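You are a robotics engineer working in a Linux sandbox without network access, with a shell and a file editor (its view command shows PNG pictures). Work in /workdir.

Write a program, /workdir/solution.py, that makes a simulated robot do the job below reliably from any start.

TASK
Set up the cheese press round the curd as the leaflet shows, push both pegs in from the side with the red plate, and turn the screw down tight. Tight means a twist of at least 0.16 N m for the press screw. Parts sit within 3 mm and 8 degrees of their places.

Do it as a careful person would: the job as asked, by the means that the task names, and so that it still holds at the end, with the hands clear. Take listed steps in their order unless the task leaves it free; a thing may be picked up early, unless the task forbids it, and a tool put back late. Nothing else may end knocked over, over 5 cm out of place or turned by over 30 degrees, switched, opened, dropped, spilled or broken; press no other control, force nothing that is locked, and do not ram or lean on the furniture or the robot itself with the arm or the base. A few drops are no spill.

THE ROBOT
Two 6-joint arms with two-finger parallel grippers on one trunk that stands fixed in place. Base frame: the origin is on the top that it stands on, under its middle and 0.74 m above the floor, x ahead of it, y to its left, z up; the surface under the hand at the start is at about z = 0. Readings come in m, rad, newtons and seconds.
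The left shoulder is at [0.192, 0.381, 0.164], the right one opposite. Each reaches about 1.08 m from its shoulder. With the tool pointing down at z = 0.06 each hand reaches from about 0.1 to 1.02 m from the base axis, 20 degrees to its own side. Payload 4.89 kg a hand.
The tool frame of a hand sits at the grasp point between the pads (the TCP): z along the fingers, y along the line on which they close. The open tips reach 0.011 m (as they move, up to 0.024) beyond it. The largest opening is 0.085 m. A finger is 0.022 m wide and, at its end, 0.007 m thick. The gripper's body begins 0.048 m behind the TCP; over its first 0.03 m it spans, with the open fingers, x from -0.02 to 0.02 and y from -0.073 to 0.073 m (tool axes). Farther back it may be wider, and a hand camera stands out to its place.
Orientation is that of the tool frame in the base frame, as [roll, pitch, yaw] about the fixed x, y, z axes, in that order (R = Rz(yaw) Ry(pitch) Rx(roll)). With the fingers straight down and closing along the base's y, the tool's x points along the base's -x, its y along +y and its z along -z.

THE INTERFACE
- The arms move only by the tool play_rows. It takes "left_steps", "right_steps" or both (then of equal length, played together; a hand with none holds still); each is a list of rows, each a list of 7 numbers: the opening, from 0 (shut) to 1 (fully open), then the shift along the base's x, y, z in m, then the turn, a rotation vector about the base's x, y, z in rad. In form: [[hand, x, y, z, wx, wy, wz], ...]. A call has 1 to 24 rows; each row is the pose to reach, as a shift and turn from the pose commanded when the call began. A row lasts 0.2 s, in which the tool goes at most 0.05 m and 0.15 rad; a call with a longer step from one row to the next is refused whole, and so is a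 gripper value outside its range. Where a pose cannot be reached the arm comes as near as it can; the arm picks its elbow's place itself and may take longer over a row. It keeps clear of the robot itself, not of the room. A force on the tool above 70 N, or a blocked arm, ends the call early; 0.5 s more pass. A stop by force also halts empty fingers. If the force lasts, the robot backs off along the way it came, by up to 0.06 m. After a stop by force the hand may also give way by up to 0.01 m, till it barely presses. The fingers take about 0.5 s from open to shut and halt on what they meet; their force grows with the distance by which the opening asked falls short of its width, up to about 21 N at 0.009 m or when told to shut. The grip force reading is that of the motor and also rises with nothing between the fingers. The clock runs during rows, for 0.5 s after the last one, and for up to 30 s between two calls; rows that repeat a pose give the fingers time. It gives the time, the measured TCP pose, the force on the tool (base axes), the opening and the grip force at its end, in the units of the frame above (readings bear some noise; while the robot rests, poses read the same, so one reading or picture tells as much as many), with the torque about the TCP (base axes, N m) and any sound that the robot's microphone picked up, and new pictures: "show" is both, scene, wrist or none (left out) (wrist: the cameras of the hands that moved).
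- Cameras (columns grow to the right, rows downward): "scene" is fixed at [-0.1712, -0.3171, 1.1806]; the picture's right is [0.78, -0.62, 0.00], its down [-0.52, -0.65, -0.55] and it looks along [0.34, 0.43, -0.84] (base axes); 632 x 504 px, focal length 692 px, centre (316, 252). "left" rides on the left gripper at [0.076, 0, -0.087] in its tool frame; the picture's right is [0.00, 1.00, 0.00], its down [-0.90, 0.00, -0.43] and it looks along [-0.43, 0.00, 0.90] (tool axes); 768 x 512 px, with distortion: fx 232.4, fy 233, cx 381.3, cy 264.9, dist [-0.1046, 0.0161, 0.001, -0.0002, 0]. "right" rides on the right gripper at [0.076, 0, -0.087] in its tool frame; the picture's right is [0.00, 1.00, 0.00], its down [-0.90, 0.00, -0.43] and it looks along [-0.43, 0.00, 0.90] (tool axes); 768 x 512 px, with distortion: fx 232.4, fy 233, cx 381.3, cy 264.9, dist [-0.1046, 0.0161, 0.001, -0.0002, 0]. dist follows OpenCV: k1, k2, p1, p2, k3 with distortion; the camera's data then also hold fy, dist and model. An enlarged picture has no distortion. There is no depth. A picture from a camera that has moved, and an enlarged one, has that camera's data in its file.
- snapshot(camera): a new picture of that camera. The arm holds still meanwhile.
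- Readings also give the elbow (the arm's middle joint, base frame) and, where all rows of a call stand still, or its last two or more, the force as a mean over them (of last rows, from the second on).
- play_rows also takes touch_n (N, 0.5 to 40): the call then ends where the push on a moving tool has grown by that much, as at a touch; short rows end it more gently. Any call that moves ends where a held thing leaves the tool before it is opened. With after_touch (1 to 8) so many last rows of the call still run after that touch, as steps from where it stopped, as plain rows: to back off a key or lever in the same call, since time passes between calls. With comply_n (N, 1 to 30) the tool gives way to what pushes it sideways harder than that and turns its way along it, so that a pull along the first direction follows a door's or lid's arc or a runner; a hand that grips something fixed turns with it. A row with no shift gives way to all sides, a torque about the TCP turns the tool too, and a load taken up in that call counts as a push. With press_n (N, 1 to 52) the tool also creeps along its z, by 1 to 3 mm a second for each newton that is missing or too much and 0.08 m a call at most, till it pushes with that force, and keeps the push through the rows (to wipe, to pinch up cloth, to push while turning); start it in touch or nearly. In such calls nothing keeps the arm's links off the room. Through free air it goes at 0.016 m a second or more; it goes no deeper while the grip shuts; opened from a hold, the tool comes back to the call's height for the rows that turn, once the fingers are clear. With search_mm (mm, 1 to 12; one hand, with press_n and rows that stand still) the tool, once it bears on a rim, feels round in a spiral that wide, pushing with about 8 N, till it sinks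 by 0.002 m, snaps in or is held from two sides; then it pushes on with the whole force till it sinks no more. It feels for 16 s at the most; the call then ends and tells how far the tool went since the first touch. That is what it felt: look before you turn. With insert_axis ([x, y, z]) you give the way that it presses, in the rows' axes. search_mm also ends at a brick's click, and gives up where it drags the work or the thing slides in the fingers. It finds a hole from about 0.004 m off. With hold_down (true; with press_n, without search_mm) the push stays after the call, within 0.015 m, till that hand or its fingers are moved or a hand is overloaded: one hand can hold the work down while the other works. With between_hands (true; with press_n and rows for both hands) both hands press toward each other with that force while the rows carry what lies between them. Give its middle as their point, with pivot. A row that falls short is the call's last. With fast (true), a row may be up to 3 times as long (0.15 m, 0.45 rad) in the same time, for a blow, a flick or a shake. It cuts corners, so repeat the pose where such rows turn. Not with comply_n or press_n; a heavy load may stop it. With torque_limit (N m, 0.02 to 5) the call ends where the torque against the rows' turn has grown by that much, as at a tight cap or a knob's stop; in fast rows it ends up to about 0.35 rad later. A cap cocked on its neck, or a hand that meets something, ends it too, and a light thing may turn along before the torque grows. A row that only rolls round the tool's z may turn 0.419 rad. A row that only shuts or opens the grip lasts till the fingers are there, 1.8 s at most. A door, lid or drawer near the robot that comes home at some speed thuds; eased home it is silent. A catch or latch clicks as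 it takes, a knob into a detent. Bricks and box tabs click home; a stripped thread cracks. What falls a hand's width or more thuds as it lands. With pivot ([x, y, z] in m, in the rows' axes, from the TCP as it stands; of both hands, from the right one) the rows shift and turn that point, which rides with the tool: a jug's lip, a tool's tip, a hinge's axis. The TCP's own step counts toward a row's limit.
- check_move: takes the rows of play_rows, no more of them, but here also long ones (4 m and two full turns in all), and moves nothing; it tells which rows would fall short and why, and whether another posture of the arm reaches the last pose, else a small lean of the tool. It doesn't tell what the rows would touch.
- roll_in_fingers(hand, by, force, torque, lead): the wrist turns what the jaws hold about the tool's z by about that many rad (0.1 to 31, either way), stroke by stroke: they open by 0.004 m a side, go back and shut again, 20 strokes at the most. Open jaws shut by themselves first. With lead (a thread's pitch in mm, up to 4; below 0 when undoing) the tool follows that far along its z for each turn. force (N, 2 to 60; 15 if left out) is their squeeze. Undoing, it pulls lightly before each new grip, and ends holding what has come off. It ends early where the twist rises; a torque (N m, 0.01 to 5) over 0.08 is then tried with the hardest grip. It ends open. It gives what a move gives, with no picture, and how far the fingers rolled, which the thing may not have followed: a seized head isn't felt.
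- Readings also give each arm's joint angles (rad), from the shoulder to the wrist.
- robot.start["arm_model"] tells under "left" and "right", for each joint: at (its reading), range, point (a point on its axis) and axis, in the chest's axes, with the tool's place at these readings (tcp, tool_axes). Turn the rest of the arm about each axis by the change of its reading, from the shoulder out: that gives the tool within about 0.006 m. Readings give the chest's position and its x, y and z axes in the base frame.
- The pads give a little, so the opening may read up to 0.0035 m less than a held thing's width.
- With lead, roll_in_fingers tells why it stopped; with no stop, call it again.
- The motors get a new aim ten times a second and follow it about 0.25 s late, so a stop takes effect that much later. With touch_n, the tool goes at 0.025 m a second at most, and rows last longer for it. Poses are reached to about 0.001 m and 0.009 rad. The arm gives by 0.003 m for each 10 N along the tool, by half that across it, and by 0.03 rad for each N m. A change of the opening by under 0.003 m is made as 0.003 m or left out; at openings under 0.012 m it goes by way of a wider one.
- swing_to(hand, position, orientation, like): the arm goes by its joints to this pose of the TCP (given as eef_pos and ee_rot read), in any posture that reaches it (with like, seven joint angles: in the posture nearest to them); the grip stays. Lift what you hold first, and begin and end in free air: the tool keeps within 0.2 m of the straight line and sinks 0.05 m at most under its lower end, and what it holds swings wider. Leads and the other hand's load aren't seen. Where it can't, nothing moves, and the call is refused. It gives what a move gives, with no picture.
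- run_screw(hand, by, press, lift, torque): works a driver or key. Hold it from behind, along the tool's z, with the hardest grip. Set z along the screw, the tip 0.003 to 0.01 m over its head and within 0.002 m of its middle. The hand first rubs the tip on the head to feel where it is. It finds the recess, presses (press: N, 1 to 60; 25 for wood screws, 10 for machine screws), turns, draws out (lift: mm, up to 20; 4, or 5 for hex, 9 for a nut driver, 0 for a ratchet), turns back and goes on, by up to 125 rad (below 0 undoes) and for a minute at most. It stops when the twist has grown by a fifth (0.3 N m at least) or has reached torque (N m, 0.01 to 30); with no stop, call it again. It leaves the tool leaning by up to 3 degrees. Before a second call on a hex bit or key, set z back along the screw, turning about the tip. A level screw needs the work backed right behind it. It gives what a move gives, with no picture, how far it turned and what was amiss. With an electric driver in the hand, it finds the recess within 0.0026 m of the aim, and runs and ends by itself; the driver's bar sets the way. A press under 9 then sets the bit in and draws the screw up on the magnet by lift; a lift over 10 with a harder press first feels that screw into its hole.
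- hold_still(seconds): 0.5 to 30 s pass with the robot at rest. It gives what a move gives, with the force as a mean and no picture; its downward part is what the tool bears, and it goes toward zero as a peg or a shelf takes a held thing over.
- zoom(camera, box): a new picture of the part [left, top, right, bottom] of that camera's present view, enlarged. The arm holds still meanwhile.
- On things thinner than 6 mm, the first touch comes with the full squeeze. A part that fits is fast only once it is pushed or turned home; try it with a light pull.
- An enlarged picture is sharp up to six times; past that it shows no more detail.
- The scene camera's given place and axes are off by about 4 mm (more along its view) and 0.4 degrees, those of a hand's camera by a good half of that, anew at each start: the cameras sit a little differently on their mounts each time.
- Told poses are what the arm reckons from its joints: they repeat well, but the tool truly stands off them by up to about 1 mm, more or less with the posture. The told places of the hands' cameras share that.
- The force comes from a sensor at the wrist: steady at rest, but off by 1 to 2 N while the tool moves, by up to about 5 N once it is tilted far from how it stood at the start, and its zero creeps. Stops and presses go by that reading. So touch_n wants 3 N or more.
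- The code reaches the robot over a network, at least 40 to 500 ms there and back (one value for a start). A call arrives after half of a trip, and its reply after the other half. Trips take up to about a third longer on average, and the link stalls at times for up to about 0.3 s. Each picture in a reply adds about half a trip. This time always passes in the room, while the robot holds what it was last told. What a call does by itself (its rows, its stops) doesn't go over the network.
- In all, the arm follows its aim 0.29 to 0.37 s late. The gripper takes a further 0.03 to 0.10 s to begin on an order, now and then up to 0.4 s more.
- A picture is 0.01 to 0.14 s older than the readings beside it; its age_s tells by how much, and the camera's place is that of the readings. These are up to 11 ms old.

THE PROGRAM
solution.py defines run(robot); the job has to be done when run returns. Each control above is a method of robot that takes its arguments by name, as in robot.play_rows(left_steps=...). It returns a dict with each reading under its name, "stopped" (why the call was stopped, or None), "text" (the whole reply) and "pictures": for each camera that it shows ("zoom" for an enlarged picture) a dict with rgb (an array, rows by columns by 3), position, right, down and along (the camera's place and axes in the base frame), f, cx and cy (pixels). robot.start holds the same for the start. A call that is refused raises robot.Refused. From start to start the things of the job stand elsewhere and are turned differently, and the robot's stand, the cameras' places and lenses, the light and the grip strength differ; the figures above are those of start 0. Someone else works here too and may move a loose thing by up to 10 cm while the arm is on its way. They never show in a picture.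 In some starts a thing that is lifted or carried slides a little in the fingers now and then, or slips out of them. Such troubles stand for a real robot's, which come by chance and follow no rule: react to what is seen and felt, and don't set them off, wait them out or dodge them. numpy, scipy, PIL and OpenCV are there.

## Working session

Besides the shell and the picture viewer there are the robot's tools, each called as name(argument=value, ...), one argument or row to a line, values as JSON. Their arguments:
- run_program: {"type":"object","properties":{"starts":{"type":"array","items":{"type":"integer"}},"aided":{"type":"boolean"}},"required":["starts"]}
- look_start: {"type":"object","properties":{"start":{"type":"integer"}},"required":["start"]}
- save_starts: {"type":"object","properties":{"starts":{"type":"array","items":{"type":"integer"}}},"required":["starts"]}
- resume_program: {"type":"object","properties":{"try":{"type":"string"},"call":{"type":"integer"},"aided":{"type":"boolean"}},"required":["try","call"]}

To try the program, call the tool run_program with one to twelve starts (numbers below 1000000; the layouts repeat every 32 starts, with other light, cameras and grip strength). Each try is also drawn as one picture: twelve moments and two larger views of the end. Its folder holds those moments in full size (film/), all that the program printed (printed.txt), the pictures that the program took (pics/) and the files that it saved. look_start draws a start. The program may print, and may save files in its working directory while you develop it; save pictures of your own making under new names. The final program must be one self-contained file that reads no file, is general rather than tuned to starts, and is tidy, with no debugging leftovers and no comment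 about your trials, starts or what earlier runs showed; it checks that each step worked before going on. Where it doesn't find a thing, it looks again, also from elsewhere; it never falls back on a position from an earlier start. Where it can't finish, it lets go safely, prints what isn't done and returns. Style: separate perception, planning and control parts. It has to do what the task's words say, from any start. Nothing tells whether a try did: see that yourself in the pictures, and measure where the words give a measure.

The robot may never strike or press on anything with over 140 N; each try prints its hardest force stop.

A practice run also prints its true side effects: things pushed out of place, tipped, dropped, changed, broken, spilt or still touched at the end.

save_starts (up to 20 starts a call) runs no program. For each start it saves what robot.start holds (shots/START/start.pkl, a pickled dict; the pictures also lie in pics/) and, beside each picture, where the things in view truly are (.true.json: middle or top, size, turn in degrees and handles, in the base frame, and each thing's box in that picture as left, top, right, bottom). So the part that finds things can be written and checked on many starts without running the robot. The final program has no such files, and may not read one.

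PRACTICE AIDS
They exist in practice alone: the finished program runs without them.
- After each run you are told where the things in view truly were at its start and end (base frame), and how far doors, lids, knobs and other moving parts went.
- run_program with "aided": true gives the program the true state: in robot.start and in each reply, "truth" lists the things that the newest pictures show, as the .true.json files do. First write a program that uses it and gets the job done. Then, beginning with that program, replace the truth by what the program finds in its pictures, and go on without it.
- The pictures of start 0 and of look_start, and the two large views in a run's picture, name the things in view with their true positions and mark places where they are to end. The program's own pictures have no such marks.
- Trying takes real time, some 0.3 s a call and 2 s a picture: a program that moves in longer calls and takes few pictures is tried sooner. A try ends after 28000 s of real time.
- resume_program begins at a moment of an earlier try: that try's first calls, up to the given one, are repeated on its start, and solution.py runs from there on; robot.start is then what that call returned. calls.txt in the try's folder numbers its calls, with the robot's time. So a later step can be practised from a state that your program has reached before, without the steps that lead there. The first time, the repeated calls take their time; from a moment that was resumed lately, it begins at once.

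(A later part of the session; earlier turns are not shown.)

```bash
cd /workdir && cat runs/024_start14/log.txt | cut -c1-200; cat runs/024_start14/printed.txt | tail -20
```

```text
[12 13s c8] |     found | post 0.65 [0.37 0.04] | post 0.56 [0.14 0.19]
[48 82s c17] |     found | hoop 0.89 [0.45 0.41] | dish 0.88 [0.25 0.42] | saucer 0.88 [0.41 0.54] | base 0.84 [0.34 0.23] | holder 0.78 [ 0.44 -0.04] | drainer 0.67 [0.27 0.57]
[48 82s c23] |     found | beam 0.89 [0.12 0.17] | leaflet 0.85 [0.61 0.28]
[48 82s c41] |     found | peg 0.97 [ 0.34 -0.13] | peg 0.96 [ 0.55 -0.17] | curd 0.90 [0.55 0.59] | post 0.85 [0.36 0.04] | follower 0.81 [0.27 0.04] | block 0.80 [0.12 0.03] | rest 0.72 [ 0.26 -0.14
[61 144s c45]   calibrate right True 5 [-0.  -1.2  3. ] [-1.6  2.  -1.2]
[75 178s c46]   calibrate left True 5 [0.1 1.1 1.3] [-1.2  0.   1. ]
[75 178s c47]     refit drainer 0.69 v5 d[ 2.3  0.3 -1.5] r1 e[-0.4  0.3 -0.2]
[75 178s c48]     refit screw 0.69 v5 d[ 2.4  0.9 -1.7] r15 e[ 1.4 -0.1  0.9]
[75 178s c50] == dish dish left cost 1.27 g0.00 w5/23 tilt 20 side 0 at [0.248 0.421 0.01 ] park -1.0
[80 194s c51]     refit dish 0.77 v1 d[0.5 0.2 0.9] r5 e[ 0.3  0.5 -0.7]
[82 196s c51]     refit dish 0.79 v1 d[-0.  -0.   0.2] r2 e[ 0.2  0.5 -0.5]
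[84 200s c51]     go touch 5 -> False off[-0.3 -0.2 -0. ] F[-0.6  0.4 -0.7] gap 22.3
[85 202s c51]     grip gap 5.0 f32.7
[88 205s c51]     held dish 0.78 d[ 0.4 -1.7  0.5] r[16.  6. -1.] e[ 0.4  0.6 -0.1]
[91 210s c51]     held dish 0.76 d[ 0.4 -0.4  1. ] r[ 9. 18.  2.] e[ 0.4 -0.6 -0.3]
[91 210s c51]     refit base 0.74 v2 d[0. 0. 0.] r0 e[ 0.4  0.1 -0.5]
[92 210s c53]     relocate_press True
[95 214s c53]     held dish 0.77 d[ 0.1 -0.1  0. ] r[ 2. -1. -1.] e[-0.3 -0.5 -0.3]
[95 214s c53]     refit base 0.68 v2 d[0. 0. 0.] r0 e[ 0.8 -0.2 -0.6]
[96 214s c54]     relocate_press True
[98 219s c54]     go touch 4 -> True off[-0.5 -0.3  7.1] F[ 0.1 -0.7 -0.1] gap 4.7
[98 219s c54]   pushed dish [0.3 0.4 3.8]
[102 224s c54]     refit dish 0.77 v1 d[ 0.1 -0.  -0.3] r1 e[ 0.7 -0.1 -0.2]
[102 224s c54]   seat dish True [0.  0.4 3.8]
[102 224s c55] == drainer drainer left cost 1.46 g0.00 w76/85 tilt 0 side 0 at [0.276 0.573 0.009] park -1.0
[106 233s c55]     refit drainer 0.92 v1 d[ 0.4 -0.1 -0.3] r3 e[ 0.   0.1 -0.6]
[108 235s c55]     refit drainer 0.91 v1 d[-0.1 -0.2 -0.1] r2 e[-0.1 -0.1 -0.7]
[110 239s c55]     go touch 5 -> False off[ 0.2  0.4 -0.3] F[-0.5 -0.7  0. ] gap 85.3
[111 241s c55]     grip gap 76.0 f34.9
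[114 244s c55]     held drainer 0.90 d[-0.6 -0.1  0.3] r[-0. -4. -0.] e[ 0.2  1.1 -0.7]
[117 249s c56]     held drainer 0.78 d[-0.1 -0.   0.1] r[-1.  0. -0.] e[ 0.8 -0.  -0.6]
[117 249s c56]     refit base 0.85 v2 d[-0.4 -0.4 -0.3] r2 e[ 0.4 -0.2 -1.1]
[117 249s c56]     refit dish 0.84 v2 d[0.5 0.4 0. ] r0 e[ 0.9 -0.1 -0.5]
[120 251s c56]     held drainer 0.76 d[ 0.1  0.  -0.2] r[-0.  1. -0.] e[ 0.8  0.2 -0.6]
[120 251s c56]     refit base 0.79 v2 d[-0.2  0.2  0.3] r0 e[ 0.1  0.  -0.9]
[120 251s c56]     refit dish 0.91 v2 d[ 0.2 -0.  -0.2] r0 e[ 0.8  0.1 -0.4]
[122 255s c56]     go touch 4 -> True off[-0.3  0.1  6.9] F[-0.6 -0.2  0.5] gap 76.0
[122 255s c56]   pushed drainer [-0.1  0.3  0.3]
[126 260s c56]     refit drainer 0.92 v1 d[ 0.   0.1 -0.1] r3 e[ 0.6 -0.7 -0.8]
[126 260s c56]   seat drainer True [-0.2  0.3  3.2]
[126 260s c57] == curd curd left cost 1.38 g0.00 w56/74 tilt 0 side 0 at [0.551 0.586 0.018] park -1.0
[130 269s c58]     refit curd 0.91 v1 d[-0.1 -0.4 -0.5] r0 e[ 0.9 -0.1 -0.6]
[132 271s c58]     refit curd 0.87 v1 d[ 0.2  0.  -0. ] r0 e[ 1.1 -0.1 -0.6]
[134 275s c58]     go touch 5 -> False off[-0.2  0.1 -0.1] F[-0.3 -0.1  0.1] gap 73.4
[135 276s c58]     grip gap 50.8 f2.3
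[138 280s c58]     held curd 0.49 d[2.2 0.1 1.8] r[  -4. -273.   -2.] e[-0.6 -1.1 -2.1]
[138 280s c58] TROUBLE the curd can't be brought to its place as it is held
[139 280s c58]     held curd 0.47 d[ 0.   0.  -0.2] r[-0. 16. -0.] e[-0.6 -1.1 -2. ]
[139 280s c58] TROUBLE the curd can't be brought to its place as it is held
[139 280s c58] -- set_aside 
[141 287s c59]     go touch 4 -> False off[-0.1 -0.2  0.1] F[-0.1  0.7 -0.2] gap 50.8
[144 293s c59] -- look_again [0.5   0.66  0.019]
[158 328s c60]     refit saucer 0.53 v4 d[0.5 1.1 0.2] r5 e[0.9 2.  0.8]
[158 328s c60] |     found | saucer 0.54 [0.41 0.54]
[158 328s c63] == curd curd left cost 1.84 g0.35 w56/74 tilt 20 side 0 at [0.501 0.661 0.017] park -1.0
[163 341s c63]     refit curd 0.84 v1 d[ 0.  -0.7  0.1] r0 e[ 1.  -0.4 -0.5]
[165 343s c63]     refit curd 0.77 v1 d[ 0.   0.  -0.5] r1 e[ 1.  -0.4 -1. ]
[167 347s c63]     go touch 5 -> False off[-0.3  0.3 -0.1] F[ 0.  -0.7 -0.3] gap 73.4
[168 348s c63]     grip gap 51.1 f2.0
[171 352s c64]     held curd 0.60 d[-2.5  0.3  5.3] r[  -0. -124.   -0.] e[ 4.   2.6 -4.9]
[175 361s c65]     held curd 0.74 d[ 0.8 -0.1  4.5] r[  0. 145.  -0.] e[ 5.  -0.6 -6.4]
[175 361s c65]     refit base 0.89 v2 d[ 0.3  0.2 -0.4] r0 e[ 0.5  0.2 -1.3]
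[175 361s c65]     refit drainer 0.67 v2 d[-0.1  0.1  0.1] r0 e[ 0.8 -0.4 -0.9]
[178 364s c66]     held curd 0.70 d[ 0.   0.  -0.1] r[ 1.  8. -3.] e[ 5.1 -1.8 -4.7]
[178 364s c66]     refit base 0.87 v2 d[ 0.1 -0.3  0.3] r1 e[ 0.5 -0.2 -0.9]
[178 364s c66]     refit drainer 0.65 v2 d[-0.2 -0.1  0.3] r0 e[ 0.7 -0.8 -0.4]
[181 367s c67]     held curd 0.65 d[ 0.2  0.  -0.3] r[ 1.  2. -2.] e[ 4.7 -0.9 -4.9]
[181 367s c67]     refit base 0.82 v2 d[0.2 0.2 0.1] r0 e[ 0.8  0.1 -0.8]
[181 367s c68]     refit drainer 0.66 v2 d[-0.2 -0.   0.1] r0 e[ 0.7 -0.6 -0.2]
[183 371s c68]   pushed curd [0.9 0.2 5.3]
[187 377s c68]     refit curd 0.75 v1 d[-6.2  1.1 -1.3] r0 e[-0.4 -0.3 -0.6]
[187 377s c68]   seat curd False [-0.4  6.3  5.6]
[187 377s c68] TROUBLE the curd does not seem to sit right
[187 377s c68] -- look_again [0.332 0.227 0.062]
[198 403s c72]     relocate_press True
[198 403s c72]     refit curd 0.48 v4 d[0. 0. 0.] r0 e[-0.4 -0.3 -0.6]
[198 403s c72]     refit hoop 0.67 v4 d[ 0.8 -0.5  0.8] r2 e[1.4 0.1 0.1]
[198 403s c72]     refit post 0.58 v4 d[ 0.9 -1.5 -0.5] r45 e[ 0.4 -2.   0.1]
[198 403s c73]     refit screw 0.56 v2 d[ 0.5  0.9 -1.8] r17 e[ 1.9  0.8 -0.9]
[198 403s c98] |     found | screw 0.61 [ 0.29 -0.04]
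[198 403s c100]   seat curd False [-0.6  6.5  5.6]
[198 403s c105] == curd curd right cost 2.74 g0.00 w56/74 tilt 0 side 0 at [0.332 0.227 0.062] park -1.0
[205 455s c106]     refit curd 0.61 v1 d[0. 0. 0.] r0 e[-0.4 -0.3 -0.6]
[206 455s c106] |     found
[206 455s c106]     relocate True
[208 458s c106]     refit curd 0.40 v1 d[0. 0. 0.] r0 e[-1.   0.2  0.2]
[209 458s c107] |     found
[209 458s c107]     relocate False
[209 458s c107] TROUBLE the curd is not where it was seen
[210 463s c107] -- look_again [0.331 0.227 0.063]
[222 494s c109]     refit screw 0.59 v2 d[-0.1 -0.2  0.1] r95 e[ 1.4 -1.1 -2.9]
[222 494s c125] |     found | screw 0.61 [ 0.29 -0.04]
[222 494s c125] -- search_table 
[252 556s c129]     refit screw 0.69 v4 d[0.4 1.3 1.6] r64 e[ 1.7 -0.2 -1.8]
[281 619s c192] -- search_table 
[310 685s c194]     refit base 0.81 v4 d[-0.9  0.4  0.2] r0 e[-0.1  0.5 -0.3]
[310 685s c195]     refit hoop 0.96 v4 d[-0.7  0.7  0.1] r1 e[0.5 0.5 0.5]
[310 685s c195]     refit follower 0.74 v4 d[-0.7  0.6  1.5] r0 e[-0.6  0.4 -0.7]
[310 685s c195]     refit block 0.83 v4 d[-0.5  0.2  1.6] r1 e[-0.  -0.3 -0.1]
[310 685s c195]     refit post 0.85 v4 d[-0.7  0.4  0.3] r24 e[ 0.4  0.3 -0.5]
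[310 685s c195]     refit post 0.86 v4 d[-0.6  0.8  0.7] r47 e[-0.3 -0.3 -0.6]
[310 685s c195]     refit beam 0.87 v4 d[-0.9  0.3  0.5] r2 e[-0.4  0.  -0.7]
[310 685s c195]     refit peg 0.96 v4 d[0.1 0.  0.1] r0 e[-0.4  0.8  1.6]
[310 685s c195]     refit peg 0.95 v4 d[ 0.2 -0.3 -0.5] r5 e[1.  1.  0.4]
[310 685s c196]     refit screw 0.73 v4 d[-0.6 -0.   1.9] r50 e[ 1.2 -0.4  0.1]
[310 685s c196]     refit leaflet 0.86 v4 d[ 0.2 -0.1  0.1] r2 
[310 685s c196]     refit holder 0.78 v4 d[-0.2 -0.9 -0.2] r2 
[310 685s c196]     refit rest 0.79 v4 d[ 0.2 -0.1  1.3] r4 e[0.8 0.2 0.3]
[310 685s c196]     refit saucer 0.85 v4 d[0.8 0.2 0.5] r2 e[0.8 1.1 0.1]
[310 685s c198] |     found
[310 685s c217] |     found | curd 0.61 [0.33 0.23]
[310 685s c217] |     found
[339 746s c219]     refit base 0.83 v4 d[ 0.1 -0.2  0.5] r0 e[0.1 0.3 0.2]
[339 746s c220]     refit curd 0.66 v4 d[-0.4  0.7 -0.3] r20 e[-2.8 -1.2  9.7]
[339 746s c220]     refit hoop 0.96 v4 d[-0.  -0.1 -0.1] r1 e[0.5 0.4 0.4]
[339 746s c220]     refit follower 0.61 v4 d[-0.3 -0.3  0.2] r0 e[-0.9  0.1 -0.5]
[339 746s c220]     refit block 0.83 v4 d[ 0.4 -0.   1.1] r0 e[ 0.3 -0.4  1. ]
[339 746s c220]     refit post 0.84 v4 d[ 0.2 -0.3  0.5] r11 e[ 0.6 -0.1  0. ]
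[339 746s c220]     refit post 0.85 v4 d[-0.  -0.2  0.3] r5 e[-0.3 -0.5 -0.4]
[339 746s c220]     refit beam 0.87 v4 d[ 0.5 -0.7  1.8] r2 e[ 0.1 -0.7  1.2]
[339 746s c221]     refit peg 0.96 v4 d[-0.1 -0.1  0.2] r2 e[-0.5  0.6  1.8]
[339 746s c221]     refit peg 0.97 v4 d[ 0.2 -0.1 -0. ] r4 e[1.2 0.9 0.4]
[339 746s c221]     refit screw 0.80 v4 d[ 0.4  0.3 -0.4] r22 e[ 1.6 -0.  -0.3]
[339 746s c221]     refit leaflet 0.84 v4 d[ 0.1 -0.1 -0.2] r1 e[-3.100e+00  8.978e+02  8.000e-01]
[339 746s c221]     refit holder 0.79 v4 d[ 0.5  0.3 -0.2] r3 e[ 0.4  0.3 -0.7]
[339 746s c221]     refit rest 0.79 v4 d[0.1 0.2 0.1] r2 
[339 746s c221]     refit saucer 0.75 v4 d[-1.3 -0.1  0.4] r3 
[339 746s c222] |     found
[339 746s c227] |     found
[339 746s c228] |     found
[340 763s c231] END
trouble: the curd can't be brought to its place as it is held
trouble: the curd can't be brought to its place as it is held
trouble: the curd does not seem to sit right
trouble: the curd is not where it was seen
giving up: the drainer was not found
not done: the drainer is not fitted; the curd is not fitted; the hoop is not fitted; the follower is not fitted; the block is not fitted; the post is not fitted; the post is not fitted; the beam is not fitted; the peg is not fitted; the peg is not fitted; the screw is not fitted; the screw is not tight
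```

```bash
cd /workdir && cat runs/024_start7/log.txt | cut -c1-170
```

```text
[12 17s c8] |     found | post 0.65 [-0.08  0.22] | post 0.65 [-0.08 -0.15]
[43 80s c18] |     found | hoop 0.91 [0.3  0.46] | dish 0.88 [0.29 0.23] | saucer 0.85 [0.41 0.34] | holder 0.81 [ 0.44 -0.24] | base 0.75 [0.37 0.02] | drainer 0.66 [0.1
[43 80s c24] |     found | beam 0.90 [ 0.24 -0.07] | leaflet 0.69 [0.63 0.06] | leaflet 0.56 [ 0.63 -0.81]
[43 80s c40] |     found | peg 0.96 [ 0.18 -0.22] | curd 0.93 [0.44 0.21] | block 0.82 [ 0.44 -0.37] | post 0.88 [ 0.48 -0.07] | rest 0.75 [ 0.26 -0.34] | peg 0.74 [ 0.32
[56 142s c43]   calibrate left True 5 [0.  0.3 4.9] [-7.7 -2.2  0.2]
[68 177s c44]   calibrate right True 5 [-0.3  2.7 -4.5] [ 1.8 -3.3  0.4]
[68 177s c45]     refit screw 0.68 v2 d[-0.   0.3 -0.4] r46 e[ 0.5  0.1 -0.9]
[68 177s c46]     refit leaflet 0.56 v5 d[-2.5  0.4 -0.9] r4 e[   0.9 -878.9   -1.3]
[68 177s c50] == dish dish left cost 1.30 g0.00 w5/23 tilt 19 side 0 at [0.292 0.227 0.011] park -1.0
[73 199s c50]     refit dish 0.81 v1 d[-0.8  0.   1. ] r8 e[ 0.1 -0.6  0.5]
[75 201s c50]     refit dish 0.84 v1 d[-0.1  0.3  0.1] r2 e[-0.1 -0.3  0.6]
[77 206s c50]     go touch 5 -> False off[ 0.4 -0.2 -0.1] F[ 0.  -0.9  1.2] gap 21.8
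[78 207s c50]     grip gap 3.1 f29.6
[81 211s c50]     held dish 0.82 d[-0.2 -2.   1.7] r[34.  3.  1.] e[ 0.  -0.5  0.7]
[84 214s c51]     held dish 0.79 d[ 0.2 -0.3 -0.4] r[ 6.  2. -1.] e[-0.6  0.5  0.3]
[84 214s c51]     refit base 0.71 v2 d[0. 0. 0.] r0 e[-0.4 -0.5 -0.2]
[85 214s c52]     relocate_press True
[88 218s c53]     held dish 0.76 d[ 0.  -0.   0.1] r[ 2.  0. -0.] e[-0.7 -0.3  1.5]
[88 218s c53]     refit base 0.64 v2 d[0. 0. 0.] r0 e[ 0.4  0.  -0.7]
[89 218s c54]     relocate_press True
[91 224s c54]     go touch 4 -> True off[-0.1 -0.   7.6] F[-0.7  0.   2.2] gap 3.1
[91 224s c54]   pushed dish [0.7 0.2 3.1]
[95 230s c54]     refit dish 0.78 v1 d[-0.6 -0.8 -0.3] r5 e[ 0.2 -0.1  0.5]
[95 230s c54]   seat dish True [0.4 1.  3.1]
[95 230s c56] == drainer drainer left cost 2.59 g0.86 w76/85 tilt 15 side 0 at [0.165 0.251 0.01 ] park -1.0
[98 237s c56]     refit drainer 0.80 v1 d[-0.4  0.4 -0.5] r0 e[ 0.3 -0.1  0.4]
[100 239s c56]     refit drainer 0.88 v1 d[ 0.2 -0.  -0.1] r0 e[ 0.5 -0.1  0.3]
[102 244s c56]     go touch 5 -> False off[-0.1 -0.1 -0. ] F[ 0.   0.4 -0.4] gap 85.0
[103 245s c56]     grip gap 76.0 f33.6
[106 249s c56]     held drainer 0.87 d[ 0.1 -0.   0.3] r[-1. -1. -2.] e[-0.5 -0.   0.3]
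[109 254s c57]     held drainer 0.91 d[0. 0. 0.] r[-1.  1. -1.] e[0.1 0.5 0.6]
[109 254s c57]     refit base 0.92 v2 d[-1.3 -0.7  0.7] r2 e[-0.6 -0.2  0.2]
[109 254s c57]     refit dish 0.89 v2 d[ 1.2  1.  -0.2] r0 e[0.1 0.2 0.6]
[112 256s c57]     held drainer 0.89 d[-0.  0. -0.] r[-0. -3. -0.] e[0.4 0.3 0.6]
[112 256s c57]     refit base 0.91 v2 d[ 0.4 -0.1 -0.3] r1 e[-0.2 -0.3 -0.1]
[112 256s c57]     refit dish 0.85 v2 d[-0.1 -0.   0.1] r0 e[0.4 0.1 0.5]
[114 261s c57]     go touch 4 -> True off[ 0.2 -0.7  7.1] F[ 0.5  0.6 -0.6] gap 76.0
[114 261s c57]   pushed drainer [0.1 0.7 2.1]
[118 266s c57]     refit drainer 0.90 v1 d[-0.4 -0.8 -0.1] r2 e[0.3 0.6 0.2]
[118 266s c57]   seat drainer True [-0.   1.5  3.4]
[118 266s c60] == curd curd left cost 1.37 g0.00 w56/74 tilt 0 side 0 at [0.439 0.213 0.019] park -1.0
[121 273s c60]     refit curd 0.88 v1 d[-0.6  0.2 -0.9] r0 e[-0.   0.4  0.6]
[123 275s c60]     refit curd 0.82 v1 d[-0.2  0.2 -0.3] r0 e[-0.2  0.5  0.3]
[125 280s c60]     go touch 5 -> False off[-0.3 -0.2  0.3] F[-0.4  0.8  0.2] gap 74.1
[126 282s c60]     grip gap 51.5 f1.8
[129 286s c60]     held curd 0.57 d[-0.5  1.1  0.7] r[-3. -5. -1.] e[ 0.6  1.9 -0.5]
[132 292s c61]     held curd 0.59 d[0.3 0.  0. ] r[ 4. -5.  1.] e[ 1.1  0.8 -0.1]
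[132 292s c61]     refit base 0.92 v2 d[-0.4 -0.2  0.4] r1 e[-0.6 -0.4  0.3]
[132 292s c61]     refit drainer 0.80 v2 d[ 0.4  0.2 -0.3] r0 e[0.2 0.7 0.3]
[135 295s c62]     held curd 0.61 d[ 0.1  0.  -0.1] r[ 3. -5.  0.] e[ 1.1  0.9 -0.6]
[135 295s c62]     refit base 0.94 v2 d[ 0.1  0.1 -0. ] r2 e[-0.5 -0.3  0.3]
[135 295s c62]     refit drainer 0.76 v2 d[-0.  -0.1 -0.1] r1 e[0.2 0.7 0.2]
[137 300s c63]   pushed curd [0.6 0.2 3.6]
[141 306s c63]     refit curd 0.90 v1 d[-1.1 -1.  -0.5] r2 e[ 0.1 -0.1  0.3]
[141 306s c63]   seat curd True [0.1 1.4 2.2]
[141 306s c63] == hoop hoop left cost 0.95 g0.00 w67/85 tilt 0 side 0 at [0.301 0.457 0.027] park -1.0
[144 312s c63]     refit hoop 0.93 v1 d[-0.9 -0.3 -0. ] r2 e[-0.6 -0.4  0.8]
[146 314s c63]     refit hoop 0.89 v1 d[-0.1  0.1 -0.1] r0 e[-0.7 -0.3  0.6]
[148 319s c63]     go touch 5 -> False off[ 0.2 -0.2  0.1] F[0.4 0.2 0. ] gap 84.2
[149 320s c63]     grip gap 65.9 f33.7
[152 324s c63]     held hoop 0.78 d[ 0.1 -0.3  0.3] r[-1. -0.  0.] e[-0.4 -0.6  0.3]
[155 329s c65]     held hoop 0.58 d[ 0.3  0.  -0.4] r[-0.  1.  0.] e[-0.9 -0.7  0.8]
[155 329s c65]     refit base 0.85 v2 d[-0.1 -0.3  0. ] r1 e[-0.6 -0.6  0.3]
[155 329s c65]     refit drainer 0.73 v2 d[-0.  -0.1 -0.1] r0 e[0.1 0.2 0. ]
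[158 333s c66]     held hoop 0.54 d[0.1 0.  0. ] r[-0.  3.  0.] e[-1.  -0.6  0.5]
[158 333s c66]     refit base 0.88 v2 d[ 0.   0.1 -0. ] r0 e[-0.6 -0.5  0.2]
[158 333s c66]     refit drainer 0.67 v2 d[ 0.2 -0.1 -0. ] r0 e[ 0.3  0.2 -0. ]
[160 341s c66]     go touch 4 -> True off[0.2 0.2 7.8] F[-0.6  0.5  0.3] gap 65.9
[160 341s c66]   pushed hoop [0.8 0.2 2.3]
[164 347s c66]     refit hoop 0.53 v1 d[-0.1 -0.1  0.7] r6 e[-0.6 -0.7  1.4]
[164 347s c66]   seat hoop True [1.5 0.1 8.3]
[164 347s c67] == follower follower left cost 0.90 g0.00 w22/40 tilt 1 side 0 at [ 0.335 -0.159  0.018] park -1.0
[167 353s c67]     refit follower 0.91 v1 d[-0.1  0.1 -1.5] r2 e[-0.4 -0.2 -0.1]
[169 355s c67]     refit follower 0.90 v1 d[ 0.2 -0.1 -0.5] r2 e[-0.2 -0.3 -0.6]
[171 360s c67]     go touch 5 -> False off[ 0.5 -0.1  0.7] F[-0.2  0.7 -0.2] gap 40.2
[172 361s c67]     grip gap 21.8 f33.8
[175 365s c67]     held follower 0.82 d[-0.2  0.3 -0.3] r[  0. -12.   0.] e[ 0.6  0.1 -0.2]
[178 368s c68]     held follower 0.80 d[-0.   0.1  0.1] r[3. 4. 0.] e[ 0.3  0.9 -0.5]
[178 368s c68]     refit base 0.90 v2 d[ 0.2  0.7 -0.1] r1 e[-0.4  0.2  0.1]
[178 368s c68]     refit hoop 0.61 v2 d[0.4 0.4 0.5] r1 e[-0.   0.3  0.3]
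[181 371s c68]     held follower 0.80 d[0.  0.  0.1] r[2. 4. 0.] e[ 0.1  0.5 -0.5]
[181 371s c68]     refit base 0.91 v2 d[ 0.1 -0.2 -0.1] r0 e[-0.3 -0.   0. ]
[181 371s c68]     refit hoop 0.66 v2 d[-0.3  0.1  0.6] r2 e[-0.3  0.3  0.8]
[183 377s c68]     go touch 4 -> True off[-0.1 -0.7  5.6] F[ 0.   0.4 -0.6] gap 21.5
[183 377s c68]   pushed follower [-1.4  0.6  5. ]
[187 382s c68]     refit follower 0.89 v1 d[-0.4  0.1  0.6] r1 e[ 0.2 -0.2  0.6]
[187 382s c68]   seat follower True [-0.8  0.7  4.4]
[187 382s c69] == block block right cost 0.50 g0.00 w40/58 tilt 0 side 0 at [ 0.44  -0.373  0.015] park -1.0
[191 393s c69]     refit block 0.87 v1 d[-0.3 -0.2 -0.7] r1 e[-0.5 -0.1  1.1]
[193 395s c69]     refit block 0.87 v1 d[ 0.1  0.  -0.3] r0 e[-0.4 -0.1  0.8]
[195 400s c69]     go touch 5 -> False off[-0.2 -0.2  0.5] F[0.  0.6 0.2] gap 57.3
[196 401s c69]     grip gap 39.8 f33.2
[199 405s c69]     held block 0.89 d[-0.  -0.2  0.3] r[ 0. -0. -0.] e[-0.3  0.1  0.3]
[203 413s c69]     held block 0.91 d[-0. -0.  0.] r[-1.  5.  0.] e[ 0.2 -0.1 -0. ]
[203 413s c70]     refit base 0.82 v2 d[-0.5 -0.3 -0. ] r1 e[-0.8 -0.3 -0. ]
[203 413s c70]     refit follower 0.67 v2 d[ 0.2  0.1 -0.1] r0 e[-0.1 -0.4  1.2]
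[206 415s c70]     held block 0.90 d[ 0.1 -0.  -0.1] r[-0.  2. -0.] e[-0.2 -0.4  0.9]
[206 415s c70]     refit base 0.88 v2 d[ 0.1 -0.  -0.1] r0 e[-0.7 -0.4 -0.1]
[206 415s c70]     refit follower 0.52 v2 d[-0.2  0.1  0. ] r0 e[-0.2 -0.4  1.1]
[208 421s c70]     go touch 4 -> True off[-0.4  0.1  5.7] F[0.2 0.1 1.5] gap 39.8
[208 421s c70]   pushed block [-1.3  0.4  5.4]
[212 426s c70]     refit block 0.93 v1 d[0.1 0.2 1.5] r1 e[-0.5 -0.   0.9]
[212 426s c70]   seat block True [0.2 0.5 4.7]
[212 426s c70] == post post left cost 0.25 g0.00 w20/38 tilt 0 side -1 at [ 0.483 -0.071  0.097] park -1.0
[216 439s c70]     refit post 0.91 v1 d[ 0.1  0.1 -0.3] r5 e[-0.2  0.4  0.6]
[218 441s c71]     refit post 0.93 v1 d[-0.  -0.  -0.3] r3 e[-0.3  0.3  0.3]
[220 446s c71]     go touch 5 -> False off[-0.1  0.1  0.3] F[ 0.   0.7 -0.7] gap 37.4
[221 448s c71]     grip gap 19.9 f33.8
[224 451s c71]     held post 0.88 d[-0.3 -0.2  0.4] r[ 3. -5.  2.] e[0.4 0.1 0.8]
[227 456s c71]     held post 0.83 d[-0.2 -0.   0.4] r[ 1.  3. -0.] e[ 0.2 -0.1  0.2]
[227 456s c71]     refit base 0.93 v2 d[0.2 0.1 0.2] r2 e[-0.5 -0.2  0. ]
[230 458s c71]     held post 0.84 d[0.3 0.  0.7] r[-0. 10. -3.] e[ 0.4  0.1 -0.5]
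[230 458s c71]     refit base 0.89 v2 d[ 0.3 -3.   0.1] r1 e[-0.2 -3.3  0.1]
[232 462s c71]     go touch 4 -> True off[ 0.2 -0.2 29.9] F[-0.3  0.5  0.4] gap 19.9
[233 464s c71]     go touch 9 -> True off[ 0.3  0.2 29.8] F[-0.3  0.7  0.3] gap 19.9
[234 466s c71]     go touch 16 -> True off[ 1.   0.2 29.8] F[-0.6  0.7  0.5] gap 19.9
[234 466s c71]   pushed post [22.8  0.9  1.6]
[238 468s c71]     held post 0.87 d[-0.3 -0.3 -0.4] r[ 4. -6.  1.] e[ 0.7 -0.   0.1]
[238 468s c71]     refit base 0.78 v2 d[ 0.1 -2.5  0.1] r2 e[-0.1 -5.8  0.2]
[240 472s c71]     go touch 4 -> True off[-0.9  0.2 30. ] F[0.2 0.3 0.4] gap 19.9
[241 474s c72]     go touch 9 -> True off[ 0.3  0.4 30.1] F[-0.4  0.5  0. ] gap 19.9
[242 476s c72]     go touch 16 -> True off[-0.  -0.1 30. ] F[ 0.2 -0.1  0.5] gap 19.9
[242 476s c72]   pushed post [23.   0.4  4.6]
[246 479s c72]     held post 0.89 d[ 0.  -0.2 -0.1] r[3. 1. 1.] e[ 0.  -0.2 -0.2]
[246 479s c72]     refit base 0.79 v2 d[ 0.1 -1.8 -0.1] r1 e[ 0.1 -7.6  0.1]
[248 483s c72]     go touch 4 -> True off[-0.3  0.1 30.3] F[-0.2 -0.2  0.2] gap 19.9
[249 484s c72]     go touch 9 -> True off[ 0.1  0.  30.3] F[ 0.2 -0.6  0.2] gap 19.9
[250 486s c72]     go touch 16 -> True off[ 0.1 -0.2 30.3] F[0.1 0.2 0.9] gap 19.9
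[250 486s c72]   pushed post [23.3  0.8  2.7]
[254 489s c72]     held post 0.86 d[ 0.  -0.1 -0.1] r[ 1.  0. -0.] e[-0.1  0.2 -0.2]
[254 489s c72]     refit base 0.72 v2 d[0. 0. 0.] r0 e[ 0.1 -7.6  0.1]
[255 489s c74]     relocate_press True
[257 495s c74]     go touch 4 -> True off[ 0.1  0.3 30.1] F[-0.5 -0.3 -0.1] gap 19.9
[258 497s c74]     go touch 9 -> True off[ 0.4  0.2 30.1] F[-0.3 -0.1  0.5] gap 19.9
[259 499s c74]     go touch 16 -> True off[ 0.4 -0.2 30.1] F[0.  0.1 0.8] gap 19.9
[259 499s c74]   pushed post [23.1  1.3  5. ]
[263 502s c74]     held post 0.84 d[ 0.1  0.1 -0.1] r[-2.  1. -1.] e[-0.2  0.4 -0.1]
[263 502s c74]     refit base 0.77 v2 d[ 0.2 -1.3 -0.3] r2 e[-0.  -6.  -0.1]
[265 505s c74]     go touch 4 -> True off[ 0.   0.3 30.5] F[-0.5  0.4 -0.1] gap 19.9
[266 507s c74]     go touch 9 -> True off[ 0.1  0.2 30.5] F[-1.   0.3 -0.4] gap 19.9
[267 509s c74]     go touch 16 -> True off[ 0.4 -0.  30.5] F[-1.   0.4  0.2] gap 19.9
[267 509s c74]   pushed post [23.5  0.6  5.9]
[269 512s c74] TROUBLE the post would not go into its place
[270 512s c74]     held post 0.84 d[ 0.1 -0.  -0.1] r[ 0. -0. -0.] e[-0.4  0.   0.2]
[273 513s c74]     held post 0.87 d[0.2 0.  0.3] r[-0.  4.  3.] e[ 0.2  0.4 -0.4]
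[273 513s c75]     refit base 0.75 v2 d[0. 0. 0.] r0 e[-0.  -6.  -0.1]
[274 513s c76]     relocate_press True
[277 518s c76]     held post 0.88 d[-0.1  0.  -0.2] r[-0. -4.  1.] e[ 0.3  0.3 -0.6]
[277 518s c77]     refit base 0.94 v2 d[ 0.2  0.2 -0.4] r1 e[-0.1  0.  -0.2]
[279 524s c77]     go touch 4 -> True off[-0.1 -0.4  5.5] F[-0.2  0.   0. ] gap 19.9
[279 524s c77]   pushed post [-1.5  0.7  4.7]
[283 530s c77]     refit post 0.86 v1 d[-0.   0.   0.4] r5 e[-0.5  0.4 -0.2]
[283 530s c77]   seat post True [-1.1  0.7  3. ]
[283 530s c77] == post post right cost 0.25 g0.00 w20/38 tilt 0 side 1 at [ 0.381 -0.247  0.097] park -1.0
[287 540s c77]     refit post 0.86 v1 d[-0.5 -0.2  0. ] r7 e[-0.2  0.1  0.8]
[289 543s c77]     refit post 0.92 v1 d[-0.3 -0.1 -0.2] r3 e[-0.5 -0.   0.6]
[291 547s c77]     go touch 5 -> False off[-0.4  0.   0.2] F[-0.3  0.1  0.3] gap 37.4
[292 549s c77]     grip gap 19.9 f33.6
[295 552s c77]     held post 0.88 d[ 0.1 -0.   0.3] r[ 1.  0. -1.] e[-0.6  0.   1.3]
[298 557s c77]     held post 0.82 d[-0.3  0.1  0.5] r[-0.  1. -4.] e[-0.6  0.2  0.2]
[298 557s c77]     refit base 0.78 v2 d[-1.4  4.4 -0.1] r4 e[-1.5  4.4 -0.3]
[301 559s c78]     held post 0.83 d[-0.1  0.   0.1] r[-0.  0. -2.] e[ 0.4 -0.2 -0.2]
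[301 559s c78]     refit base 0.74 v2 d[0. 0. 0.] r0 e[-1.5  4.4 -0.3]
[302 559s c79]     relocate_press True
[304 565s c80]     go touch 4 -> True off[ 0.   0.  30.8] F[0.1 0.3 0.5] gap 19.9
[305 567s c80]     go touch 9 -> True off[ 0.2  0.1 30.8] F[-0.2  0.3  0.6] gap 19.9
[306 569s c80]     go touch 16 -> True off[ 0.   0.1 30.7] F[0.9 0.9 0.7] gap 19.9
[306 569s c80]   pushed post [23.7  0.5  5.5]
[310 572s c80]     held post 0.83 d[ 0.   0.5 -0. ] r[-6.  1. -0.] e[-0.5  0.3  0.4]
[310 572s c80]     refit base 0.74 v2 d[0. 0. 0.] r0 e[-0.7  4.1 -0.1]
[311 572s c82]     relocate_press True
[313 578s c82]     go touch 4 -> True off[ 0.1  0.2 30.3] F[-0.1 -0.2  0.2] gap 19.9
[314 579s c82]     go touch 9 -> True off[ 0.2  0.4 30.3] F[ 0.1 -0.1  0.4] gap 19.9
[315 581s c82]     go touch 16 -> True off[ 0.   0.6 30.3] F[0.  0.7 0.5] gap 19.9
[315 581s c82]   pushed post [23.3  1.   5.8]
[319 584s c82]     held post 0.84 d[ 0.   0.2 -0. ] r[-3.  1.  1.] e[ 0.1 -0.2 -0. ]
[319 584s c82]     refit base 0.72 v2 d[0. 0. 0.] r0 e[-0.7  5.2  0.3]
[320 584s c84]     relocate_press True
[322 590s c84]     go touch 4 -> True off[-0.5 -0.3 30.6] F[-0.1  0.3  0.9] gap 19.9
[323 591s c84]     go touch 9 -> True off[-0.3 -0.2 30.6] F[-0.1  0.4  0.9] gap 19.9
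[324 593s c84]     go touch 16 -> True off[ 0.5 -0.2 30.3] F[0.1 0.8 1. ] gap 19.9
[324 593s c84]   pushed post [23.3  0.3  1.6]
[328 596s c84]     held post 0.87 d[ 0.3  0.  -0. ] r[-1.  4.  0.] e[ 0.2  0.4 -0.2]
[328 596s c84]     refit base 0.68 v2 d[0. 0. 0.] r0 e[-0.6  5.4 -0.1]
[329 596s c86]     relocate_press True
[333 602s c86]     held post 0.83 d[ 0.  -0.1 -0. ] r[0. 0. 1.] e[-0.1  0.7 -0.1]
[333 602s c86]     refit base 0.93 v2 d[0.2 0.2 0.1] r0 e[-0.4 -0.3 -0. ]
[336 604s c86]     held post 0.85 d[ 0.3 -0.   0.5] r[1. 9. 1.] e[ 0.6  0.  -0.8]
[336 604s c86]     refit base 0.91 v2 d[ 0.  -0.1 -0.3] r0 e[-0.3 -0.4 -0.4]
[338 610s c86]     go touch 4 -> True off[-0.3  0.3  5.5] F[-0.3  0.5  0.4] gap 19.9
[338 610s c86]   pushed post [-1.5  0.9  1.9]
[342 616s c86]     refit post 0.87 v1 d[-0.3 -0.4  0.6] r4 e[ 0.2  0.1 -0.1]
[342 616s c86]   seat post True [-0.8  0.4  1.7]
[342 616s c87] == beam beam left cost 0.26 g0.00 w36/54 tilt 0 side 0 at [ 0.241 -0.071  0.017] park -1.0
[347 631s c87]     refit beam 0.87 v1 d[ 0.   0.2 -1.3] r3 e[0.2 0.7 0.4]
[349 633s c87]     refit beam 0.90 v1 d[ 0.   0.2 -0. ] r2 e[0.2 0.9 0.4]
[351 638s c87]     go touch 5 -> False off[0.1 0.  0.5] F[-0.3  0.3  0.1] gap 54.2
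[352 639s c87]     grip gap 35.9 f33.6
[355 643s c87]     held beam 0.91 d[-0.1  0.1  0.3] r[ 1.  0. -5.] e[ 1.  -0.2  0.5]
[358 647s c87]     held beam 0.91 d[ 0.  0. -0.] r[-1. -2. -1.] e[0.8 0.8 0.3]
[358 647s c87]     refit base 0.97 v2 d[0.3 0.  1.5] r2 e[ 0.  -0.4  1.2]
[361 649s c88]     held beam 0.91 d[ 0.  -0.  -0.1] r[-0.  0.  0.] e[0.6 0.8 0.3]
[361 649s c88]     refit base 0.96 v2 d[-0.  -0.   0.1] r0 e[-0.  -0.4  1.2]
[364 659s c88]     go touch 4 -> True off[ 0.5 -0.   5.5] F[-0.8  0.6  0.8] gap 35.9
[364 659s c88]   pushed beam [-1.5  0.5  3.6]
[368 664s c88]     refit beam 0.94 v1 d[-0.2  0.1 -0.2] r3 e[0.5 0.7 0.3]
[368 664s c88]   seat beam True [-1.6  0.3  1.4]
[368 664s c88] == peg peg left cost 1.15 g0.35 w16/34 tilt 14 side -1 at [ 0.175 -0.217  0.007] park -1.0
[371 670s c89]     refit peg 0.94 v1 d[-0.7  0.8  0.6] r12 e[-0.6  0.5  1.8]
[373 673s c89]     refit peg 0.94 v1 d[0.1 0.5 0.3] r3 e[-0.5  1.   2. ]
[375 677s c89]     go touch 5 -> False off[ 0.5  0.7 -0.1] F[ 0.5 -0.8  0.1] gap 33.5
[376 679s c89]     grip gap 15.6 f33.3
[379 683s c89]     held peg 0.90 d[-0.1 -0.1  0. ] r[ -0. -16.  17.] e[-0.7  1.5  1.5]
[382 687s c89]     held peg 0.92 d[-0.2 -0.1  0.4] r[ 0. -1.  3.] e[-1.3 -0.3  1.2]
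[382 687s c89]     refit base 0.86 v2 d[-0.5  0.1 -1.3] r1 e[-0.5 -0.3 -0.1]
[382 687s c89]     refit post 0.83 v2 d[-0.2  0.  -0.3] r5 e[-0.5 -0.4  0.7]
[382 687s c89]     refit beam 0.89 v2 d[-1.8 -0.2 -0.1] r3 e[-2.   0.5  0.5]
[385 689s c89]     held peg 0.92 d[-0.5  0.   0.4] r[-0. -9.  2.] e[-0.2 -0.2  0.9]
[385 689s c89]     refit base 0.79 v2 d[ 0.1 -0.2 -0. ] r3 e[-0.4 -0.5 -0.1]
[385 689s c89]     refit post 0.91 v2 d[-0.1  0.  -0.4] r2 e[-0.3 -0.5  0.3]
[385 689s c89]     refit beam 0.88 v2 d[0.2 0.8 0.1] r2 e[-1.8  1.1  0.5]
[387 697s c90]     go touch 5 -> False off[-0.  -0.3 -0.1] F[-0.5 -1.1  1.1] gap 15.6
[387 697s c90]   pushed peg [-1.   0.3  1.9]
[391 702s c90]     refit peg 0.91 v1 d[-0.6  0.1  0.3] r14 e[-0.4  0.   1. ]
[391 702s c90]   seat peg True [-0.4  0.3 12.2]
[392 702s c90]     refit post 0.76 v1 d[-0.2 -0.  -0. ] r6 e[-0.5 -0.6  0.3]
[392 702s c90]     refit beam 0.89 v1 d[ 0.9 -1.   0. ] r2 e[-0.9  0.1  0.6]
[392 702s c90]     refit peg 0.90 v1 d[-0.  -0.1  0. ] r6 e[-0.5 -0.1  1. ]
[392 702s c90]   peg gap 0.3
[392 702s c90] == peg peg right cost 1.18 g0.35 w16/34 tilt 14 side 1 at [ 0.315 -0.248  0.008] park -1.0
[397 718s c90]     refit peg 0.94 v1 d[ 0.4 -0.7  0.3] r8 e[0.5 0.1 1.9]
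[399 720s c90]     refit peg 0.93 v1 d[ 0.4 -0.1 -0. ] r3 e[ 0.9 -0.1  1.8]
[401 724s c90]     go touch 5 -> False off[-0.3 -0.3  0.1] F[ 0.3 -0.5 -0.5] gap 33.1
[402 726s c90]     grip gap 15.6 f34.3
[405 730s c90]     held peg 0.89 d[-0.3 -0.  -0.1] r[ -0. -17.   3.] e[0.3 0.2 0.7]
[409 739s c91]     held peg 0.93 d[-0.2  0.   0.5] r[-0. -2. -0.] e[-0.1 -0.7  0.1]
[409 739s c91]     refit base 0.89 v2 d[-0.2  0.  -0.3] r6 e[-0.6 -0.5 -0.4]
[409 739s c91]     refit post 0.86 v2 d[-0.1 -0.1 -0.3] r12 e[-0.2 -0.4  0.4]
[409 739s c91]     refit beam 0.91 v2 d[-0.7  0.  -0. ] r0 e[-1.9  0.1  0.3]
[412 741s c91]     held peg 0.92 d[-0.5  0.   0.5] r[-0. -6.  2.] e[0.1 0.1 0.5]
[412 741s c91]     refit base 0.88 v2 d[0.1 0.2 0.1] r1 e[-0.5 -0.3 -0.4]
[412 741s c91]     refit post 0.89 v2 d[ 0.4  0.  -0.2] r3 e[ 0.2 -0.1  0.2]
[412 741s c91]     refit beam 0.89 v2 d[0.1 0.1 0.2] r1 e[-1.7  0.5  0.5]
[414 749s c91]     go touch 5 -> False off[ 0.1 -0.1 -0.1] F[0.1 0.  0.1] gap 15.6
[414 749s c91]   pushed peg [-1.   0.1  3.1]
[418 754s c91]     refit peg 0.91 v1 d[-1.4 -0.1  0.5] r16 e[-1.1 -0.4  1.1]
[418 754s c91]   seat peg True [ 0.3  0.4 16.8]
[419 754s c91]     refit post 0.80 v1 d[-0. -0. -0.] r8 e[ 0.2 -0.1  0.2]
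[419 754s c91]     refit beam 0.87 v1 d[ 0.7 -0.1  0. ] r0 e[-1.   0.4  0.5]
[419 754s c91]     refit peg 0.91 v1 d[-0.  0.  0.] r2 e[-1.1 -0.4  1.1]
[419 754s c91]   peg gap 1.1
[419 754s c91] -- push_home 
[420 757s c92]     grip gap 0.0 f24.8
[423 764s c92]     go touch 4 -> False off[-0.2  0.3 -0.1] F[-0.4  0.3 -0.2] gap 0.0
[426 768s c92]     refit post 0.78 v1 d[ 0.4 -0.1  0. ] r10 e[ 0.6 -0.2  0.2]
[426 768s c92]     refit beam 0.85 v1 d[ 0.7 -0.1  0.1] r3 e[-0.4  0.3  0.6]
[426 768s c92]     refit peg 0.81 v1 d[ 0.4 -0.1  0. ] r0 e[-0.6 -0.4  1.1]
[426 768s c92]   peg gap 0.0
[426 768s c92] -- push_home 
[427 770s c92]     grip gap 0.0 f24.6
[430 777s c92]     go touch 4 -> False off[-0.4  0.2  0.1] F[-0.6 -0.1 -0.3] gap 0.0
[433 780s c92]     refit post 0.74 v1 d[ 0.9 -0.   0. ] r14 e[-0.2 -0.4  0. ]
[433 780s c92]     refit beam 0.86 v1 d[ 0.1 -0.3  0. ] r2 e[-0.2  0.   0.6]
[433 780s c92]     refit peg 0.84 v1 d[ 0.4 -0.2  0. ] r3 e[-0.6 -0.1  0.8]
[433 780s c92]   peg gap -0.1
[433 780s c92] == screw screw right cost 0.68 g0.00 w52/70 tilt 30 side 0 at [ 0.036 -0.177  0.015] park -1.0
[437 795s c93]     refit screw 0.65 v1 d[0. 0. 0.] r0 e[ 0.5  0.1 -0.9]
[438 795s c94] |     found | screw 0.76 [ 0.04 -0.18]
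[438 795s c94]     relocate True
[440 798s c94]     refit screw 0.69 v1 d[0. 0. 0.] r0 e[ 0.4 -0.1  0.3]
[441 798s c95] |     found | screw 0.78 [ 0.04 -0.18]
[441 798s c95]     relocate True
[443 804s c95]     go touch 5 -> False off[-0.4  0.2  0. ] F[0.6 0.  0.8] gap 69.0
[444 806s c95]     grip gap 51.9 f33.8
[447 810s c95]     held screw 0.82 d[ 0.5 -0.5  1. ] r[ 1. 23. -5.] e[1.  0.1 0.3]
[451 817s c96]     held screw 0.87 d[-0.3 -0.   1.6] r[ 0. 12.  1.] e[ 0.7  0.  -1.3]
[451 817s c96]     refit base 0.74 v2 d[0. 0. 0.] r0 e[-0.5 -0.3 -0.4]
[452 817s c98]     relocate_press True
[452 817s c98]     refit beam 0.92 v2 d[ 0.   0.5 -0.7] r5 e[-0.3 -0.5  0.6]
[455 823s c98]     held screw 0.85 d[-0.1 -0.   0.3] r[0. 2. 0.] e[ 0.7  1.1 -1.6]
[455 823s c98]     refit base 0.80 v2 d[-0.   0.4 -0.4] r2 e[-0.7 -0.8 -0.1]
[455 823s c99]     refit beam 0.91 v2 d[ 0.2  0.1 -0.4] r3 e[-0.2  0.  -0.2]
[458 832s c99]     go touch 4 -> True off[0.2 0.9 6.2] F[ 2.1 -1.1  1.9] gap 51.9
[458 832s c99]   pushed screw [-0.7  1.1  4.3]
[462 838s c99]     refit screw 0.62 v1 d[-1.  -1.9  1.7] r17 e[-1.  -0.9  0.1]
[462 838s c99]   seat screw True [ 0.9  1.1 10.2]
[462 838s c99] -- tighten 
[466 843s c99]     refit beam 0.90 v2 d[-0.4  0.  -0.1] r2 e[-0.6  0.1 -0.3]
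[466 843s c99]   screw gap 8.6 e[ 0.   0.5 -2.1]
[468 849s c99]     go touch 5 -> False off[ 0.1 -0.1 -0. ] F[-0.1  0.6  0.3] gap 65.9
[469 914s c99]     roll None 18.5 [367.1  17.5 223.5]
[470 974s c99]     roll None 15.708 [367.2  17.2 221.8]
[471 974s c99]   STOP roll_in_fingers the twist at the wrist rose to the torque asked for
[471 1010s c99]     roll the twist at the wrist rose to the torque asked for 3.613 [367.6  16.7 223.3]
[475 1014s c100]     refit beam 0.93 v2 d[0.1 0.8 0.4] r2 e[-0.5 -0.1  0.1]
[475 1014s c100]   screw gap -1.1 e[ 0.1 -0.  -1.8]
[475 1014s c100] -- look_again [0.368 0.017 0.169]
[488 1053s c102]     refit peg 0.46 v4 d[0. 0. 0.] r0 e[8.2 0.6 2.3]
[489 1060s c103] END
```

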